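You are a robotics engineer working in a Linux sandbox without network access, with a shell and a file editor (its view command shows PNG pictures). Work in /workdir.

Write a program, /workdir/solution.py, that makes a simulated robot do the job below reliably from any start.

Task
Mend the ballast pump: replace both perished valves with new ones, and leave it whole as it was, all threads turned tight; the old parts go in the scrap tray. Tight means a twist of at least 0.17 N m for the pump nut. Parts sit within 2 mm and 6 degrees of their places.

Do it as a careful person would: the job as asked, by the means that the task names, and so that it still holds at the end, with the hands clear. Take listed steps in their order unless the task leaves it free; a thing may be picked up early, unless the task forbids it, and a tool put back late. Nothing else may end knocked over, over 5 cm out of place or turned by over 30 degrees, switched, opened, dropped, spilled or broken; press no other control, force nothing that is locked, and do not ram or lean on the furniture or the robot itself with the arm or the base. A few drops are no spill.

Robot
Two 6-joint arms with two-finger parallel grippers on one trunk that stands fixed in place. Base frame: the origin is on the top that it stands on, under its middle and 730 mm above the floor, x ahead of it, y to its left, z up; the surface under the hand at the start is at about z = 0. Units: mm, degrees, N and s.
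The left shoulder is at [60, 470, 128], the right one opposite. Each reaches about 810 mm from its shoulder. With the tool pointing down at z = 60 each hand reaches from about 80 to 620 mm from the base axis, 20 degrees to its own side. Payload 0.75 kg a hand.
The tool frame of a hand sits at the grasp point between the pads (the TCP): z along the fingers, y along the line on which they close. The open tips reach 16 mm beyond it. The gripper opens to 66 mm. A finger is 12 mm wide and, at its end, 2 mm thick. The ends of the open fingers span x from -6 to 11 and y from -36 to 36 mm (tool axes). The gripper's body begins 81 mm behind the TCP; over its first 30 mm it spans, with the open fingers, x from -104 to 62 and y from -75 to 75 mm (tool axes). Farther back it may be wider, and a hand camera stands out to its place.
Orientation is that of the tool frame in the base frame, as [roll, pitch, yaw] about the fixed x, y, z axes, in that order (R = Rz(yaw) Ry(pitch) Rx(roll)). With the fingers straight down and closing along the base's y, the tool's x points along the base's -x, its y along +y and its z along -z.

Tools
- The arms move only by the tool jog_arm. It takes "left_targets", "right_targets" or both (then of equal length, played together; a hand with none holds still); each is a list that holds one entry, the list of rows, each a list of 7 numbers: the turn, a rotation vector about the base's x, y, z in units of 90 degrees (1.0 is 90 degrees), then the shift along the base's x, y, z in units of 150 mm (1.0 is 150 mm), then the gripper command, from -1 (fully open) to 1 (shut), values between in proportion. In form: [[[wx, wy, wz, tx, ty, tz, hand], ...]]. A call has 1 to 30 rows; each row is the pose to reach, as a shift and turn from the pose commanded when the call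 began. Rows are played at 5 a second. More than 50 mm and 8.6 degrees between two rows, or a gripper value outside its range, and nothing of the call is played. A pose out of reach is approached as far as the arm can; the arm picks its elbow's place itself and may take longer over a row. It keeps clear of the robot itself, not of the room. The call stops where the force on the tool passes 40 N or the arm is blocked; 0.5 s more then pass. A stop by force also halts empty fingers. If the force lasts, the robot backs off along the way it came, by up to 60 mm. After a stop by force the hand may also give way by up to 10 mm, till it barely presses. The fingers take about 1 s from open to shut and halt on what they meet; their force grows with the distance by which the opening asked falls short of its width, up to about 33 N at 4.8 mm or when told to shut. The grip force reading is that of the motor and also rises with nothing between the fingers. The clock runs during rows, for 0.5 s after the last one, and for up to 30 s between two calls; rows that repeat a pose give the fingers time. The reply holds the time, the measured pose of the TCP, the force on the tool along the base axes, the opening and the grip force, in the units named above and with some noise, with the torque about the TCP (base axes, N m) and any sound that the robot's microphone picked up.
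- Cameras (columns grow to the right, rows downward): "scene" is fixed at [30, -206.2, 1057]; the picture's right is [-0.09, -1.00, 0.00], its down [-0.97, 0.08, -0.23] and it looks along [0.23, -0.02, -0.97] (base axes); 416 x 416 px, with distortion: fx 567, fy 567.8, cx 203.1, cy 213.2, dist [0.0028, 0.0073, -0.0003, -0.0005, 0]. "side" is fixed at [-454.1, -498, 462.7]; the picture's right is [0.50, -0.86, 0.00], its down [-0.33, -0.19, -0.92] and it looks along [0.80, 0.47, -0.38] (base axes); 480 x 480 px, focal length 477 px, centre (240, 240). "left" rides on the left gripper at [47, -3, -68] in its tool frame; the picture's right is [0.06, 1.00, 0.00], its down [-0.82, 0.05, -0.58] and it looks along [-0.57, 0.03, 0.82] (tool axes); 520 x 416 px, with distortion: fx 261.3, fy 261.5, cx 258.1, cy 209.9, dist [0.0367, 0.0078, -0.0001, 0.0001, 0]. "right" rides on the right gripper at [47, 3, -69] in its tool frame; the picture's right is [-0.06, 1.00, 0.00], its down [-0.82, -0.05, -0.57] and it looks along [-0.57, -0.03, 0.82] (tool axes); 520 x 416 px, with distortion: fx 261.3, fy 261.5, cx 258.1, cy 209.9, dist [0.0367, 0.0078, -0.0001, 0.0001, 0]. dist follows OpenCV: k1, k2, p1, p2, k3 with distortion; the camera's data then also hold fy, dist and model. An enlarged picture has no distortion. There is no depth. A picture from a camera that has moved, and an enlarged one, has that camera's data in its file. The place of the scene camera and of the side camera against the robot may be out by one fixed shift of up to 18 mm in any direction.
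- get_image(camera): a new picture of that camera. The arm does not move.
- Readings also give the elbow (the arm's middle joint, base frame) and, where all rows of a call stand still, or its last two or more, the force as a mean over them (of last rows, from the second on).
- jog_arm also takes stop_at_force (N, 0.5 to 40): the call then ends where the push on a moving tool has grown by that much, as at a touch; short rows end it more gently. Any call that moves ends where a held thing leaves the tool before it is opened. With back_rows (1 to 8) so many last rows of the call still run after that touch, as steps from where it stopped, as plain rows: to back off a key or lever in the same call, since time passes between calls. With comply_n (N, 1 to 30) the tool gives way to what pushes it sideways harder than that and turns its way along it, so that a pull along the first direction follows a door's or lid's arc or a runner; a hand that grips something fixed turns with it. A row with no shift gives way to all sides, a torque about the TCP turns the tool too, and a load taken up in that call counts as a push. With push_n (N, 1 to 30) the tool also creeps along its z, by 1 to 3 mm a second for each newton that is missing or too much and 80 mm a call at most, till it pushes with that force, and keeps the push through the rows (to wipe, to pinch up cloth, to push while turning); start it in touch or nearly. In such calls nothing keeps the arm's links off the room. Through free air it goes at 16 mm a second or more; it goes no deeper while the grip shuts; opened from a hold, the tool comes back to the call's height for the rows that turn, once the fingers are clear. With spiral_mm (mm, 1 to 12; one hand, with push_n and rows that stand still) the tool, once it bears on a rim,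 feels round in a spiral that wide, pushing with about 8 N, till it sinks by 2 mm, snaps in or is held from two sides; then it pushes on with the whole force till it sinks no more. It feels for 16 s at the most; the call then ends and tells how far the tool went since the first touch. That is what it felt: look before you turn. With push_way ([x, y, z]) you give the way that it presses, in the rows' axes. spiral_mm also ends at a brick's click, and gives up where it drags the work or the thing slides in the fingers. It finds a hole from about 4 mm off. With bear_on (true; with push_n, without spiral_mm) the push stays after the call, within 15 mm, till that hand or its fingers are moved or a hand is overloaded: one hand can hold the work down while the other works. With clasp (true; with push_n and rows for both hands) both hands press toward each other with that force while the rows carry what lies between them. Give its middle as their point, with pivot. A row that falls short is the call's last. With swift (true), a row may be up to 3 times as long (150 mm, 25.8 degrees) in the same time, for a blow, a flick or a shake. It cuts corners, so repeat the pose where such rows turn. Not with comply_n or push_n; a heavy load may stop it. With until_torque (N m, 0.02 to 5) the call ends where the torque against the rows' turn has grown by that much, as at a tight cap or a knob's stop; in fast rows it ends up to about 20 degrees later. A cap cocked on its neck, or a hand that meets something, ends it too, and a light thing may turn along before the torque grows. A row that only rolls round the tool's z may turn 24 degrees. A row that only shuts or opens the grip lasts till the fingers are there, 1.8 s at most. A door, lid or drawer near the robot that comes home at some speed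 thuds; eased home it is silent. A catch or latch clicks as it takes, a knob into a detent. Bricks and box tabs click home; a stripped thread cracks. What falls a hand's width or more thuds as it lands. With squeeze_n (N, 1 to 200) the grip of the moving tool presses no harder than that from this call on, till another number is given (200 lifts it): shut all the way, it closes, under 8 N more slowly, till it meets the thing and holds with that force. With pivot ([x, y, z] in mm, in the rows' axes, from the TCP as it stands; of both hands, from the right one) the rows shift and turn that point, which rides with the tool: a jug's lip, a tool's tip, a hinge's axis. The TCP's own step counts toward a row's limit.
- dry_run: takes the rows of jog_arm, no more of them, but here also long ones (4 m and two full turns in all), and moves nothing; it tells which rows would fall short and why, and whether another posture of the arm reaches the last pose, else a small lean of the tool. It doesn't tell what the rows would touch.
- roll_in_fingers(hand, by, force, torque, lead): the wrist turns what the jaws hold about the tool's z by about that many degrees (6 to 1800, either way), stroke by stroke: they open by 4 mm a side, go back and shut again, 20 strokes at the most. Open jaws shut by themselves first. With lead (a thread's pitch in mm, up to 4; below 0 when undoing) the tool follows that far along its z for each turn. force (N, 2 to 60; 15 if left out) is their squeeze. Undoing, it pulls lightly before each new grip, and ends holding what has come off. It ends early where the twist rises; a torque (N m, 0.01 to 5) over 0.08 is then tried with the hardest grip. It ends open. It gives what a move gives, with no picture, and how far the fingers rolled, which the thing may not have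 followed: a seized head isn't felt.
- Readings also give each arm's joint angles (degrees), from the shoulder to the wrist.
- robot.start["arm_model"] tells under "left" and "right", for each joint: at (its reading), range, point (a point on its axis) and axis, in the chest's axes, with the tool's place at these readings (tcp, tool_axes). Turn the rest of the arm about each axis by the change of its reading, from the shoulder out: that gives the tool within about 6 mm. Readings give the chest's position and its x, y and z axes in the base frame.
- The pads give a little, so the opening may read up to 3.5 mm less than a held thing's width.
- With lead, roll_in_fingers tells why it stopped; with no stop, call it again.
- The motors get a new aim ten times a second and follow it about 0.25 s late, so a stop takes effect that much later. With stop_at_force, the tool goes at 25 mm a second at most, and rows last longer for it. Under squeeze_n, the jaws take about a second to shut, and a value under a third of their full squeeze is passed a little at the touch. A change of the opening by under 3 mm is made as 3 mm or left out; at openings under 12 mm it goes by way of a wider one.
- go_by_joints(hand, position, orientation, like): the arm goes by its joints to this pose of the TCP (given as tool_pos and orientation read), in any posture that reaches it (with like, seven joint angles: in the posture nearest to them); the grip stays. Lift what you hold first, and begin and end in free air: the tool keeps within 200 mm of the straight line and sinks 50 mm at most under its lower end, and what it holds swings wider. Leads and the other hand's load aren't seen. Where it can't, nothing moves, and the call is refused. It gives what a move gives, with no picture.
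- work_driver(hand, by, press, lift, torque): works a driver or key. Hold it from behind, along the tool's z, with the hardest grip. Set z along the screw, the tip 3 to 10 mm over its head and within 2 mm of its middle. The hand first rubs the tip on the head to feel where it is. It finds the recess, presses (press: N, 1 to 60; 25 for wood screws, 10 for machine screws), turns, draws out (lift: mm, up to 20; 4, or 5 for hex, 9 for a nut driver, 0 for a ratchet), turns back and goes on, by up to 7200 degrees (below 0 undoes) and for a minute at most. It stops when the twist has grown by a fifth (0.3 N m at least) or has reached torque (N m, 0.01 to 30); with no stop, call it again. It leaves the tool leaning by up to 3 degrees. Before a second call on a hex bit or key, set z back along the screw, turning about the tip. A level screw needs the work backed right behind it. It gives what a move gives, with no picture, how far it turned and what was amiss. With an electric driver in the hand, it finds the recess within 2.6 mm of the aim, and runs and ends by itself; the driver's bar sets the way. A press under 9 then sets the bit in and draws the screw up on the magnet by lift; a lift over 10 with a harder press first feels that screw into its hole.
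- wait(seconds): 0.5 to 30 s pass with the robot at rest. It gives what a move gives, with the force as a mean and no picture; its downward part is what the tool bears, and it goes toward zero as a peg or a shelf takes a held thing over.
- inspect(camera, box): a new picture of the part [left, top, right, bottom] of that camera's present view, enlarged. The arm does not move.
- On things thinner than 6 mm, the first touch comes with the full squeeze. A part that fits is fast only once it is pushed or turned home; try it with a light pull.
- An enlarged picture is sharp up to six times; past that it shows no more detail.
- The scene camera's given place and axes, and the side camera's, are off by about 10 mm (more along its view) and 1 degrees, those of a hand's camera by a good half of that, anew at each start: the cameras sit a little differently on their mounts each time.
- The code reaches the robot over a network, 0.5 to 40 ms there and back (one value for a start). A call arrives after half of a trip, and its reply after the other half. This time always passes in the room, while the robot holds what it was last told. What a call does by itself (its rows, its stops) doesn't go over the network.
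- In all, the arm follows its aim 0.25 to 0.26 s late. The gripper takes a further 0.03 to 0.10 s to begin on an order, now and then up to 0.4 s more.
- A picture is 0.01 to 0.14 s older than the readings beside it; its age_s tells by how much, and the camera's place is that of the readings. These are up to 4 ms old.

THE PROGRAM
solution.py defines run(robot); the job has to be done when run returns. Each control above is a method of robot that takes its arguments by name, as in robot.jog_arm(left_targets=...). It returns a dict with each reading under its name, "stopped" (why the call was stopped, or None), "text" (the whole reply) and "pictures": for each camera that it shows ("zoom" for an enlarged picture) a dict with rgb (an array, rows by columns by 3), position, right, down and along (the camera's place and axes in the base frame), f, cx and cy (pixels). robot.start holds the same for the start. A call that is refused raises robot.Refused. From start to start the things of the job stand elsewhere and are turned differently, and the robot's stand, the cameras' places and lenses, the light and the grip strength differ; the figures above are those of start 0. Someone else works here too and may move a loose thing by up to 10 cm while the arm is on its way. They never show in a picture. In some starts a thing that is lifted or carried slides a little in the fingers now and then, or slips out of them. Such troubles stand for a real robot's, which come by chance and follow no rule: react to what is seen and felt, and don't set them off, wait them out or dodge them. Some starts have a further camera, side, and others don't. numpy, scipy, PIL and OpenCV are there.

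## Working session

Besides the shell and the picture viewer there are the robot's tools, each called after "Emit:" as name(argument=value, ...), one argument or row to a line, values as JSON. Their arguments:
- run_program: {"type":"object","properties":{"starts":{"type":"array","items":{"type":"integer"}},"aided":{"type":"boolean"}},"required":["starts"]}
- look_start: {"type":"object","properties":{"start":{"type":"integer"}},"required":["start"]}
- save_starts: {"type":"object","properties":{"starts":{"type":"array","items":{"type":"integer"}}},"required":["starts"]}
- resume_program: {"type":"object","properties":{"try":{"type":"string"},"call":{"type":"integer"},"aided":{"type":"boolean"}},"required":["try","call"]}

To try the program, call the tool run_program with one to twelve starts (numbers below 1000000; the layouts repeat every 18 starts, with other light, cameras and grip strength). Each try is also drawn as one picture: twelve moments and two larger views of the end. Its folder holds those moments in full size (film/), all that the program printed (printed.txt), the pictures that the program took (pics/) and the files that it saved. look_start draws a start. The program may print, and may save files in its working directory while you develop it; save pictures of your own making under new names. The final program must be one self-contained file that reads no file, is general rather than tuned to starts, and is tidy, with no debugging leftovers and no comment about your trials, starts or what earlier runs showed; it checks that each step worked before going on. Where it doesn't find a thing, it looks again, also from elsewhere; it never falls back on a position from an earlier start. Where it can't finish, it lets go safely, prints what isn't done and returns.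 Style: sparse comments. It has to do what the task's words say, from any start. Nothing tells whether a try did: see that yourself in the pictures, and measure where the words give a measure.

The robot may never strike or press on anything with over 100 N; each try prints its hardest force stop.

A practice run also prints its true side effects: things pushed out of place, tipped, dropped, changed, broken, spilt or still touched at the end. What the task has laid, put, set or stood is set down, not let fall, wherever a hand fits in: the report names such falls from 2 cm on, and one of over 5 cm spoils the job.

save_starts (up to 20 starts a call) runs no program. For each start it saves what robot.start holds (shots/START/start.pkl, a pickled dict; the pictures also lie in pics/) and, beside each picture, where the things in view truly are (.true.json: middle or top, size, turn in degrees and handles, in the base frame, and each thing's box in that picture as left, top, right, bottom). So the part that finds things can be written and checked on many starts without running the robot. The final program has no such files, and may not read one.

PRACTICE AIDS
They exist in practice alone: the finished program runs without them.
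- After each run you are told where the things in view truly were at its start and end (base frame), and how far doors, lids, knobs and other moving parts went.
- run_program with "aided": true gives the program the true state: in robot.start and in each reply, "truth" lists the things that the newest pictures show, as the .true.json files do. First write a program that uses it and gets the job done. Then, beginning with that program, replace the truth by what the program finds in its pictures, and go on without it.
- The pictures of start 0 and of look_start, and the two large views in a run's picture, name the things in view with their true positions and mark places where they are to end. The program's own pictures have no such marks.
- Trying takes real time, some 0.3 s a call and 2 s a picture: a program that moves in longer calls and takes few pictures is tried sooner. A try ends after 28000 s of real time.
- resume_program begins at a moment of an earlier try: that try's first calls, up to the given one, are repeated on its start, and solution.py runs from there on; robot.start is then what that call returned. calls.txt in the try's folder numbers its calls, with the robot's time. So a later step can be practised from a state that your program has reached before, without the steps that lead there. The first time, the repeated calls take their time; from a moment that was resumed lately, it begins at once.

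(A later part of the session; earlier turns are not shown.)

Emit:
run_program(
  starts=[16,17,20,23,26,29],
  aided=true,
)

```text
start 16: the program ran to its end; ended at 104 s after 96 calls; force stops 0; side effects: none; picture: runs/018_start16/film.png
truly, at the start (base frame, mm): new valve middle [259.0, -83.0, 12.0], turned 80.0 degrees; new valve middle [159.0, -220.0, 12.0], turned -63.0 degrees; valve plate middle [320.0, -150.0, 52.0], turned -90.0 degrees; pump head middle [312.0, -150.0, 70.0], turned -90.0 degrees; clamp bar middle [320.0, -150.0, 86.0], turned -90.0 degrees; pump nut middle [320.0, -105.0, 96.0], turned -90.0 degrees; pump nut middle [320.0, -195.0, 96.0], turned -90.0 degrees; scrap tray top [375.0, -371.0, 4.0], turned 57.0 degrees; large gear middle [340.0, 474.0, 38.0], turned -90.0 degrees; large gear middle [340.0, 396.0, 38.0], turned -90.0 degrees; gear holder middle [340.0, 435.0, 10.0], turned -90.0 degrees; scrap tray middle [375.0, -371.0, 11.0], turned -123.0 degrees; leaflet middle [620.0, -257.0, 133.0], turned -81.0 degrees; bar rest middle [460.0, 260.0, 7.0], turned -90.0 degrees; bearing bar middle [460.0, 240.0, 17.0], turned -90.0 degrees; beacon mast middle [372.0, -657.0, 31.0], turned -90.0 degrees
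truly, at the end (base frame, mm): new valve middle [259.0, -83.0, 12.0], turned 80.0 degrees; new valve middle [159.0, -220.0, 12.0], turned -63.0 degrees; valve plate middle [320.0, -150.0, 52.0], turned -90.0 degrees; pump head middle [312.0, -150.0, 70.0], turned -90.0 degrees; clamp bar middle [320.0, -150.0, 86.0], turned -90.0 degrees; pump nut middle [320.0, -105.0, 96.0], turned -90.0 degrees; pump nut middle [320.0, -195.0, 96.0], turned -90.0 degrees; scrap tray top [375.0, -371.0, 4.0], turned 57.0 degrees; scrap tray middle [375.0, -371.0, 11.0], turned -123.0 degrees; gearbox nut middle [307.0, 45.0, 7.0], turned -90.0 degrees; drive joint middle [375.0, 45.0, 15.0], turned -90.0 degrees; gearbox nut middle [245.0, 45.0, 7.0], turned -90.0 degrees; drive joint middle [430.0, 45.0, 15.0], turned -90.0 degrees; large gear middle [340.0, 474.0, 38.0], turned -90.0 degrees; leaflet middle [620.0, -257.0, 133.0], turned -81.0 degrees; large gear middle [340.0, 396.0, 38.0], turned -90.0 degrees
Mishap: row 1 steps farther than a row can; nothing moved
Mishap: row 1 steps farther than a row can; nothing moved
Mishap: row 1 steps farther than a row can; nothing moved
Mishap: row 1 steps farther than a row can; nothing moved
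Mishap: row 1 steps farther than a row can; nothing moved
Mishap: row 1 steps farther than a row can; nothing moved
END step 1 Trouble: it went wrong too often

start 17: the program ran to its end; ended at 113 s after 98 calls; force stops 0; side effects: none; picture: runs/018_start17/film.png
truly, at the start (base frame, mm): new valve middle [377.0, 7.0, 12.0], turned -167.0 degrees; new valve middle [147.0, -21.0, 12.0], turned 47.0 degrees; valve plate middle [320.0, -100.0, 52.0], turned -90.0 degrees; pump head middle [312.0, -100.0, 70.0], turned -90.0 degrees; clamp bar middle [320.0, -100.0, 86.0], turned -90.0 degrees; pump nut middle [320.0, -55.0, 96.0], turned -90.0 degrees; pump nut middle [320.0, -145.0, 96.0], turned -90.0 degrees; scrap tray top [330.0, -255.0, 4.0], turned 66.0 degrees; drive joint middle [375.0, 95.0, 15.0], turned -90.0 degrees; gearbox nut middle [307.0, 95.0, 7.0], turned -90.0 degrees; drive joint middle [430.0, 95.0, 15.0], turned -90.0 degrees; scrap tray middle [330.0, -255.0, 11.0], turned -114.0 degrees; gearbox nut middle [245.0, 95.0, 7.0], turned -90.0 degrees; bronze bush middle [235.0, 185.0, 8.0], turned -90.0 degrees; bronze bush middle [235.0, 240.0, 8.0], turned -90.0 degrees; leaflet middle [609.0, -201.0, 133.0], turned -79.0 degrees
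truly, at the end (base frame, mm): new valve middle [377.0, 7.0, 12.0], turned -167.0 degrees; new valve middle [147.0, -21.0, 12.0], turned 47.0 degrees; valve plate middle [320.0, -100.0, 52.0], turned -90.0 degrees; pump head middle [312.0, -100.0, 70.0], turned -90.0 degrees; clamp bar middle [320.0, -100.0, 86.0], turned -90.0 degrees; pump nut middle [320.0, -55.0, 96.0], turned -90.0 degrees; pump nut middle [320.0, -145.0, 96.0], turned -90.0 degrees; scrap tray top [330.0, -255.0, 4.0], turned 66.0 degrees; scrap tray middle [330.0, -255.0, 11.0], turned -114.0 degrees; gearbox nut middle [307.0, 95.0, 7.0], turned -90.0 degrees; drive joint middle [375.0, 95.0, 15.0], turned -90.0 degrees; large gear middle [340.0, 446.0, 38.0], turned -90.0 degrees; gearbox nut middle [245.0, 95.0, 7.0], turned -90.0 degrees; large gear middle [340.0, 524.0, 38.0], turned -90.0 degrees; drive joint middle [430.0, 95.0, 15.0], turned -90.0 degrees; leaflet middle [609.0, -201.0, 133.0], turned -79.0 degrees
Mishap: row 1 steps farther than a row can; nothing moved
Mishap: row 1 steps farther than a row can; nothing moved
Mishap: row 1 steps farther than a row can; nothing moved
Mishap: row 1 steps farther than a row can; nothing moved
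Mishap: row 1 steps farther than a row can; nothing moved
Mishap: row 1 steps farther than a row can; nothing moved
END step 1 Trouble: it went wrong too often

start 20: the program ran to its end; ended at 110 s after 94 calls; force stops 0; side effects: none; picture: runs/018_start20/film.png
truly, at the start (base frame, mm): new valve middle [312.0, -7.0, 12.0], turned -90.0 degrees; new valve middle [298.0, 33.0, 12.0], turned -105.0 degrees; valve plate middle [320.0, -100.0, 52.0], turned -90.0 degrees; pump head middle [312.0, -100.0, 70.0], turned -90.0 degrees; clamp bar middle [320.0, -100.0, 86.0], turned -90.0 degrees; pump nut middle [320.0, -55.0, 96.0], turned -90.0 degrees; pump nut middle [320.0, -145.0, 96.0], turned -90.0 degrees; scrap tray top [284.0, -240.0, 4.0], turned -20.0 degrees; large gear middle [340.0, 446.0, 38.0], turned -90.0 degrees; large gear middle [340.0, 524.0, 38.0], turned -90.0 degrees; gear holder middle [340.0, 485.0, 10.0], turned -90.0 degrees; bronze bush middle [235.0, 350.0, 8.0], turned -90.0 degrees; scrap tray middle [284.0, -240.0, 11.0], turned 160.0 degrees; bronze bush middle [235.0, 295.0, 8.0], turned -90.0 degrees; leaflet middle [555.0, -276.0, 133.0], turned -80.0 degrees; bearing bar middle [460.0, 290.0, 17.0], turned -90.0 degrees
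truly, at the end (base frame, mm): new valve middle [312.0, -7.0, 12.0], turned -90.0 degrees; new valve middle [298.0, 33.0, 12.0], turned -105.0 degrees; valve plate middle [320.0, -100.0, 52.0], turned -90.0 degrees; pump head middle [312.0, -100.0, 70.0], turned -90.0 degrees; clamp bar middle [320.0, -100.0, 86.0], turned -90.0 degrees; pump nut middle [320.0, -55.0, 96.0], turned -90.0 degrees; pump nut middle [320.0, -145.0, 96.0], turned -90.0 degrees; scrap tray top [284.0, -240.0, 4.0], turned -20.0 degrees; scrap tray middle [284.0, -240.0, 11.0], turned 160.0 degrees; leaflet middle [555.0, -276.0, 133.0], turned -80.0 degrees; gearbox nut middle [307.0, 95.0, 7.0], turned -90.0 degrees; drive joint middle [375.0, 95.0, 15.0], turned -90.0 degrees; gearbox nut middle [245.0, 95.0, 7.0], turned -90.0 degrees; drive joint middle [430.0, 95.0, 15.0], turned -90.0 degrees; large gear middle [340.0, 446.0, 38.0], turned -90.0 degrees; large gear middle [340.0, 524.0, 38.0], turned -90.0 degrees
Mishap: row 1 steps farther than a row can; nothing moved
Mishap: row 1 steps farther than a row can; nothing moved
Mishap: row 1 steps farther than a row can; nothing moved
Mishap: row 1 steps farther than a row can; nothing moved
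Mishap: row 1 steps farther than a row can; nothing moved
Mishap: row 1 steps farther than a row can; nothing moved
END step 1 Trouble: it went wrong too often

start 23: the program ran to its end; ended at 142 s after 96 calls; force stops 0; side effects: none; picture: runs/018_start23/film.png
truly, at the start (base frame, mm): new valve middle [252.0, 28.0, 12.0], turned 114.0 degrees; new valve middle [184.0, -264.0, 12.0], turned 17.0 degrees; valve plate middle [220.0, -100.0, 52.0], turned -90.0 degrees; pump head middle [212.0, -100.0, 70.0], turned -90.0 degrees; clamp bar middle [220.0, -100.0, 86.0], turned -90.0 degrees; pump nut middle [220.0, -55.0, 96.0], turned -90.0 degrees; pump nut middle [220.0, -145.0, 96.0], turned -90.0 degrees; scrap tray top [300.0, -314.0, 4.0], turned -142.0 degrees; large gear middle [240.0, 446.0, 38.0], turned -90.0 degrees; large gear middle [240.0, 524.0, 38.0], turned -90.0 degrees; gear holder middle [240.0, 485.0, 10.0], turned -90.0 degrees; scrap tray middle [300.0, -314.0, 11.0], turned 38.0 degrees; bearing bar middle [360.0, 290.0, 17.0], turned -90.0 degrees; bar rest middle [360.0, 310.0, 7.0], turned -90.0 degrees; leaflet middle [539.0, 320.0, 133.0], turned -90.0 degrees; leaflet middle [492.0, -213.0, 133.0], turned -88.0 degrees
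truly, at the end (base frame, mm): new valve middle [252.0, 28.0, 12.0], turned 114.0 degrees; new valve middle [184.0, -264.0, 12.0], turned 17.0 degrees; valve plate middle [220.0, -100.0, 52.0], turned -90.0 degrees; pump head middle [212.0, -100.0, 70.0], turned -90.0 degrees; clamp bar middle [220.0, -100.0, 86.0], turned -90.0 degrees; pump nut middle [220.0, -55.0, 96.0], turned -90.0 degrees; pump nut middle [220.0, -145.0, 96.0], turned -90.0 degrees; scrap tray top [300.0, -314.0, 4.0], turned -142.0 degrees; scrap tray middle [300.0, -314.0, 11.0], turned 38.0 degrees; gearbox nut middle [207.0, 95.0, 7.0], turned -90.0 degrees; drive joint middle [275.0, 95.0, 15.0], turned -90.0 degrees; leaflet middle [492.0, -213.0, 133.0], turned -88.0 degrees; gearbox nut middle [145.0, 95.0, 7.0], turned -90.0 degrees; drive joint middle [330.0, 95.0, 15.0], turned -90.0 degrees; large gear middle [240.0, 446.0, 38.0], turned -90.0 degrees; large gear middle [240.0, 524.0, 38.0], turned -90.0 degrees
Mishap: row 1 steps farther than a row can; nothing moved
Mishap: row 1 steps farther than a row can; nothing moved
Mishap: row 1 steps farther than a row can; nothing moved
Mishap: row 1 steps farther than a row can; nothing moved
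Mishap: row 1 steps farther than a row can; nothing moved
Mishap: row 1 steps farther than a row can; nothing moved
END step 1 Trouble: it went wrong too often

start 26: the program ran to its end; ended at 110 s after 93 calls; force stops 0; side effects: none; picture: runs/018_start26/film.png
truly, at the start (base frame, mm): new valve middle [144.0, -72.0, 12.0], turned 166.0 degrees; new valve middle [101.0, -138.0, 12.0], turned 94.0 degrees; valve plate middle [220.0, -100.0, 52.0], turned -90.0 degrees; pump head middle [211.0, -100.0, 70.0], turned -90.0 degrees; clamp bar middle [220.0, -100.0, 86.0], turned -90.0 degrees; pump nut middle [220.0, -55.0, 96.0], turned -90.0 degrees; pump nut middle [220.0, -145.0, 96.0], turned -90.0 degrees; scrap tray top [275.0, -347.0, 4.0], turned 165.0 degrees; leaflet middle [539.0, 320.0, 133.0], turned -90.0 degrees; scrap tray middle [275.0, -347.0, 11.0], turned -15.0 degrees; leaflet middle [479.0, -251.0, 133.0], turned -85.0 degrees; large gear middle [240.0, 446.0, 38.0], turned -90.0 degrees; large gear middle [240.0, 524.0, 38.0], turned -90.0 degrees; gear holder middle [240.0, 485.0, 10.0], turned -90.0 degrees; bearing bar middle [360.0, 290.0, 17.0], turned -90.0 degrees; bar rest middle [360.0, 310.0, 7.0], turned -90.0 degrees
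truly, at the end (base frame, mm): new valve middle [144.0, -72.0, 12.0], turned 166.0 degrees; new valve middle [101.0, -138.0, 12.0], turned 94.0 degrees; valve plate middle [220.0, -100.0, 52.0], turned -90.0 degrees; pump head middle [211.0, -100.0, 70.0], turned -90.0 degrees; clamp bar middle [220.0, -100.0, 86.0], turned -90.0 degrees; pump nut middle [220.0, -55.0, 96.0], turned -90.0 degrees; pump nut middle [220.0, -145.0, 96.0], turned -90.0 degrees; scrap tray top [275.0, -347.0, 4.0], turned 165.0 degrees; scrap tray middle [275.0, -347.0, 11.0], turned -15.0 degrees; gearbox nut middle [207.0, 95.0, 7.0], turned -90.0 degrees; drive joint middle [275.0, 95.0, 15.0], turned -90.0 degrees; leaflet middle [479.0, -251.0, 133.0], turned -85.0 degrees; gearbox nut middle [145.0, 95.0, 7.0], turned -90.0 degrees; drive joint middle [330.0, 95.0, 15.0], turned -90.0 degrees; leaflet middle [539.0, 320.0, 133.0], turned -90.0 degrees; large gear middle [240.0, 446.0, 38.0], turned -90.0 degrees
Mishap: row 1 steps farther than a row can; nothing moved
Mishap: row 1 steps farther than a row can; nothing moved
Mishap: row 1 steps farther than a row can; nothing moved
Mishap: row 1 steps farther than a row can; nothing moved
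Mishap: row 1 steps farther than a row can; nothing moved
Mishap: row 1 steps farther than a row can; nothing moved
END step 1 Trouble: it went wrong too often

start 29: the program ran to its end; ended at 110 s after 94 calls; force stops 0; side effects: none; picture: runs/018_start29/film.png
truly, at the start (base frame, mm): new valve middle [131.0, -237.0, 12.0], turned 31.0 degrees; new valve middle [-10.0, -136.0, 12.0], turned -104.0 degrees; valve plate middle [220.0, -100.0, 52.0], turned -90.0 degrees; pump head middle [211.0, -100.0, 70.0], turned -90.0 degrees; clamp bar middle [220.0, -100.0, 86.0], turned -90.0 degrees; pump nut middle [220.0, -55.0, 96.0], turned -90.0 degrees; pump nut middle [220.0, -145.0, 96.0], turned -90.0 degrees; scrap tray top [238.0, -293.0, 4.0], turned 97.0 degrees; large gear middle [240.0, 446.0, 38.0], turned -90.0 degrees; large gear middle [240.0, 524.0, 38.0], turned -90.0 degrees; gear holder middle [240.0, 485.0, 10.0], turned -90.0 degrees; bearing bar middle [360.0, 290.0, 17.0], turned -90.0 degrees; bar rest middle [360.0, 310.0, 7.0], turned -90.0 degrees; leaflet middle [539.0, 320.0, 133.0], turned -90.0 degrees; scrap tray middle [238.0, -293.0, 11.0], turned -83.0 degrees; bronze bush middle [135.0, 350.0, 8.0], turned -90.0 degrees
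truly, at the end (base frame, mm): new valve middle [131.0, -237.0, 12.0], turned 31.0 degrees; new valve middle [-10.0, -136.0, 12.0], turned -104.0 degrees; valve plate middle [220.0, -100.0, 52.0], turned -90.0 degrees; pump head middle [211.0, -100.0, 70.0], turned -90.0 degrees; clamp bar middle [220.0, -100.0, 86.0], turned -90.0 degrees; pump nut middle [220.0, -55.0, 96.0], turned -90.0 degrees; pump nut middle [220.0, -145.0, 96.0], turned -90.0 degrees; scrap tray top [238.0, -293.0, 4.0], turned 97.0 degrees; scrap tray middle [238.0, -293.0, 11.0], turned -83.0 degrees; leaflet middle [477.0, -181.0, 133.0], turned -87.0 degrees; gearbox nut middle [207.0, 95.0, 7.0], turned -90.0 degrees; drive joint middle [275.0, 95.0, 15.0], turned -90.0 degrees; gearbox nut middle [145.0, 95.0, 7.0], turned -90.0 degrees; drive joint middle [330.0, 95.0, 15.0], turned -90.0 degrees; large gear middle [240.0, 446.0, 38.0], turned -90.0 degrees; large gear middle [240.0, 524.0, 38.0], turned -90.0 degrees
Mishap: row 1 steps farther than a row can; nothing moved
Mishap: row 1 steps farther than a row can; nothing moved
Mishap: row 1 steps farther than a row can; nothing moved
Mishap: row 1 steps farther than a row can; nothing moved
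Mishap: row 1 steps farther than a row can; nothing moved
Mishap: row 1 steps farther than a row can; nothing moved
END step 1 Trouble: it went wrong too often
```

```bash
cd /workdir && wc -l src/*.py && cat src/a_head.py src/b_arm.py
```

```text
  104 src/a_head.py
  158 src/b_arm.py
  142 src/c_solids.py
  317 src/d_sight.py
  130 src/e_room.py
  572 src/f_job.py
 1423 total
"""Mend the ballast pump with the right arm.

The hand camera is fitted to shape models of the fingers, the pump and its parts; every
grip and every placing is aimed by these fits and checked afterwards.
Units: mm, N and, unless a name says degrees, radians. Poses are 4 x 4 matrices.
"""
import cv2
import numpy as np
from scipy.spatial.transform import Rotation

DEG = np.pi / 180


class Trouble(Exception):
    """A step did not work."""


# ---------------------------------------------------------------- geometry

def unit(v):
    return v / np.maximum(np.linalg.norm(v, axis=-1, keepdims=True), 1e-12)


def pose(shift=(0, 0, 0), turn=(0, 0, 0)):
    T = np.eye(4)
    T[:3, :3] = cv2.Rodrigues(np.array(turn, float))[0]
    T[:3, 3] = shift
    return T


def flat(x, y, z=0.0, yaw=0.0):
    return pose((x, y, z), (0, 0, yaw))


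def inverse(T):
    out = np.eye(4)
    out[:3, :3] = T[:3, :3].T
    out[:3, 3] = -T[:3, :3].T @ T[:3, 3]
    return out


def carry(T, points):
    return np.asarray(points, float) @ T[:3, :3].T + T[:3, 3]


def turn_of(R):
    return Rotation.from_matrix(R[:3, :3]).as_rotvec()


def six(T):
    return np.r_[T[:3, 3], turn_of(T)]


def gap(A, B):
    """Shift and turn from pose A to pose B, in the axes that both are given in."""
    return np.r_[B[:3, 3] - A[:3, 3], turn_of(B[:3, :3] @ A[:3, :3].T)]


def nudged(T, step):
    out = pose(T[:3, 3] + step[:3], step[3:])
    out[:3, :3] = out[:3, :3] @ T[:3, :3]
    return out


def shifted(T, x=0.0, y=0.0, z=0.0):
    return pose((x, y, z)) @ T


def yaw_of(T):
    return np.arctan2(T[1, 0], T[0, 0])


def level(T, z=0.0):
    return flat(T[0, 3], T[1, 3], z, yaw_of(T))


def tilt_of(T):
    return np.arccos(np.clip(abs(T[2, 2]), 0, 1))


def wrap(angle, period=2 * np.pi):
    return (angle + period / 2) % period - period / 2


def downward(x, y, z, yaw):
    """Tool pose with the fingers down; yaw is the heading of the camera's side of the hand."""
    return flat(x, y, z, yaw) @ np.diag([1.0, -1, -1, 1])


def spread(mm, degrees):
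    return np.r_[np.broadcast_to(mm, 3), np.broadcast_to(degrees, 3) * DEG]


def lattice(*axes):
    return np.stack(np.meshgrid(*axes, indexing="ij"), -1).reshape(-1, len(axes)).astype(float)


def best_first(scored):
    return sorted(scored, key=lambda item: -item[0])


def linearised(function, x):
    value = function(x)
    return value, np.stack([function(x + d) - value for d in np.eye(len(x)) * 1e-5], 1) / 1e-5


# ---------------------------------------------------------------- the arm

JOINTS = [0, 1, 3, 4, 5, 6]
FRICTION = np.array([0.12, 0.95, 0.28, 0.04, 0.08, 0.08]) * DEG
LEAN = pose((-0.57, 0.31, 0), (-0.19 * DEG, -0.26 * DEG, 0))
OPEN = 66.0


class Arm:
    """One arm, moved along straight lines with the joints' friction allowed for."""

    def __init__(self, robot, side):
        self.robot, self.side = robot, side
        model = robot.start["arm_model"][side]
        axes = np.array(robot.start["chest axes"], float).T
        chest = pose(robot.start["chest position"], turn_of(axes))
        self.points = carry(chest, np.array(model["point"])[JOINTS])
        self.axes = unit(np.array(model["axis"], float)[JOINTS]) @ chest[:3, :3].T
        self.rest = np.array(model["at"], float)[JOINTS] * DEG
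        self.limits = np.array(model["range"], float)[JOINTS] * DEG
        self.tool = chest @ pose(model["tcp"], turn_of(np.array(model["tool_axes"], float).T))
        self.offsets = np.zeros(6)
        self.opening = OPEN
        self.read(robot.start)
        self.aim = self.solve(downward(*self.pose[:3, 3], yaw_of(self.pose)) @ LEAN, self.q)
        self.sag = self.q - self.aim

    def chain(self, q):
        T, columns = np.eye(4), []
        for point, axis, angle in zip(self.points, self.axes, q - self.rest):
            columns.append((carry(T, point), T[:3, :3] @ axis))
            link = pose(turn=axis * angle)
            link[:3, 3] = point - link[:3, :3] @ point
            T = T @ link
        T = T @ self.tool
        points, axes = map(np.array, zip(*columns))
        return T, np.c_[np.cross(axes, T[:3, 3] - points), axes].T

    def solve(self, T, q):
        for _ in range(30):
            now, slope = self.chain(q)
            step = np.linalg.lstsq(slope, gap(now, T), rcond=None)[0]
            q = q + step * min(1, 0.4 / max(abs(step).max(), 1e-9))
            if abs(step).max() < 1e-5:
                return q
        raise Trouble("a pose is out of reach")

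    def read(self, reply):
        def value(name):
            return np.array(reply[f"{self.side}_{name}"], float)

        q = value("joint angles")[JOINTS] * DEG
        told = pose(value("tool_pos"), Rotation.from_euler("xyz", value("orientation"), degrees=True).as_rotvec())
        now, slope = self.chain(q)
        weight = 1 / spread(0.08, 0.05)
        rows = np.vstack([slope * weight[:, None], np.eye(6) / (0.05 * DEG)])
        self.q = q + np.linalg.lstsq(rows, np.r_[gap(now, told) * weight, np.zeros(6)], rcond=None)[0]
        self.force, self.twist = value("wrist_force"), -told[:3, 2] @ value("moment")
        self.width, self.squeeze = float(value("width")), float(value("gripper_force"))
        self.reply = reply

    @property
    def pose(self):
        return self.chain(self.q + self.offsets)[0]

    def line(self, target, step, start=None):
        """Joint angles along the straight way to target; the wrist rolls the way that its range allows."""
        q = self.q + self.offsets if start is None else start
        start = self.chain(q)[0]
        heading = [np.arctan2(*(T[:2, 3] - self.points[0, :2])[::-1]) for T in (start, target)]
        swing = wrap(heading[1] - heading[0])
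        sense = np.sign(self.chain(q)[1][5, 5])
        roll = wrap(q[5] + sense * (yaw_of(target) - yaw_of(start) - swing)) - q[5]
        spin = sense * roll + swing
        rest = gap(nudged(start, np.r_[0, 0, 0, 0, 0, spin]), target)
        n = int(max(1, np.ceil(np.linalg.norm(rest[:3]) / step),
                    np.ceil((abs(spin) + np.linalg.norm(rest[3:])) / (7 * DEG))))
        way = []
        for share in np.arange(1, n + 1) / n:
            q = self.solve(nudged(nudged(start, np.r_[0, 0, 0, 0, 0, spin * share]), rest * share), q)
            way.append(q)
        return way

    def reaches(self, target, margin=6 * DEG):
        try:
            q = self.line(target, 80)[-1] - self.offsets
        except Trouble:
            return False
        return bool(((q > self.limits[:, 0] + margin) & (q < self.limits[:, 1] - margin)).all())

    def attainable(self, target):
        """target, drawn toward the shoulder as far as it takes to reach it."""
        inward = unit(self.points[0, :2] - target[:2, 3])
        for pull in range(0, 200, 10):
            near = shifted(target, *(inward * pull))
            if self.reaches(near, 10 * DEG):
                return near
        raise Trouble("a pose is out of reach")

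    def play(self, way, hold=2, free=True, **options):
        """Follow joint angles; each joint is led by its friction in the direction that it moves."""
        aim, last, sense, aims = self.aim, self.q, np.zeros(6), []
        for q in way:
            q = np.clip(q - self.offsets, self.limits[:, 0] + 2 * DEG, self.limits[:, 1] - 2 * DEG)
            moves = abs(q - last) > 0.03 * DEG
            sense, last = np.where(moves, np.sign(q - last), sense), np.where(moves, q, last)
            aim = np.where(moves, q - self.sag + sense * FRICTION, aim)
            aims.append(aim)
        before = self.q
        stopped = self.jog(aims + aims[-1:] * hold, **options)
        if free and hold and not stopped:
            lag = self.q - self.aim
            slid = (self.q - before) * sense > 0.15 * DEG
            self.sag = np.where(slid, lag + sense * FRICTION, np.clip(self.sag, lag - FRICTION, lag + FRICTION))
        return stopped

    def jog(self, aims, **options):
        origin, *poses = [self.chain(aim)[0] @ inverse(LEAN) for aim in (self.aim, *aims)]
        steps, grip = [gap(origin, T) for T in poses], 1 - 2 * self.opening / OPEN
        rows = [[*map(float, step[3:] / (90 * DEG)), *map(float, step[:3] / 150), grip] for step in steps]
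        self.read(self.robot.jog_arm(**{f"{self.side}_targets": [rows]}, **options))
        stopped = self.reply["stopped"]
        self.aim = self.solve(self.chain(self.q)[0] @ LEAN, self.q) if stopped else aims[-1]
        return stopped

    def move(self, *targets, step=30.0, hold=2, **options):
        way = []
        for target in targets:
            way += self.line(target, step, way[-1] if way else None)
        while way:
            part, way = way[:26], way[26:]
            stopped = self.play(part, 0 if way else hold, **options)
            if stopped:
                return stopped
        return None

    def settle(self, target, within=0.5, tries=6):
        """Move in free air until the tool is within so many mm sideways."""
        for _ in range(tries):
            miss = gap(self.pose, target)
            if (np.hypot(*miss[:2]) < within and abs(miss[2]) < 2.5 * within
                    and np.linalg.norm(miss[3:]) < max(within, 0.5) * DEG):
                return True
            if self.move(target) or self.force[2] > 12:
                return False
        return False

    def roll(self, angle, step=22 * DEG, **options):
        """Turn the last joint alone, to this angle; the others are told to stay where they are."""
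        still, change = self.q - self.sag, np.r_[np.zeros(5), angle - self.q[5]]
        n = int(np.ceil(abs(change[5]) / step))
        return self.jog([still + change * min(k + 1, n) / n for k in range(n + 1)], **options)

    def grip(self, opening):
        self.opening = float(np.clip(opening, 0, OPEN))
        self.jog([self.q - self.sag] * 3)
```

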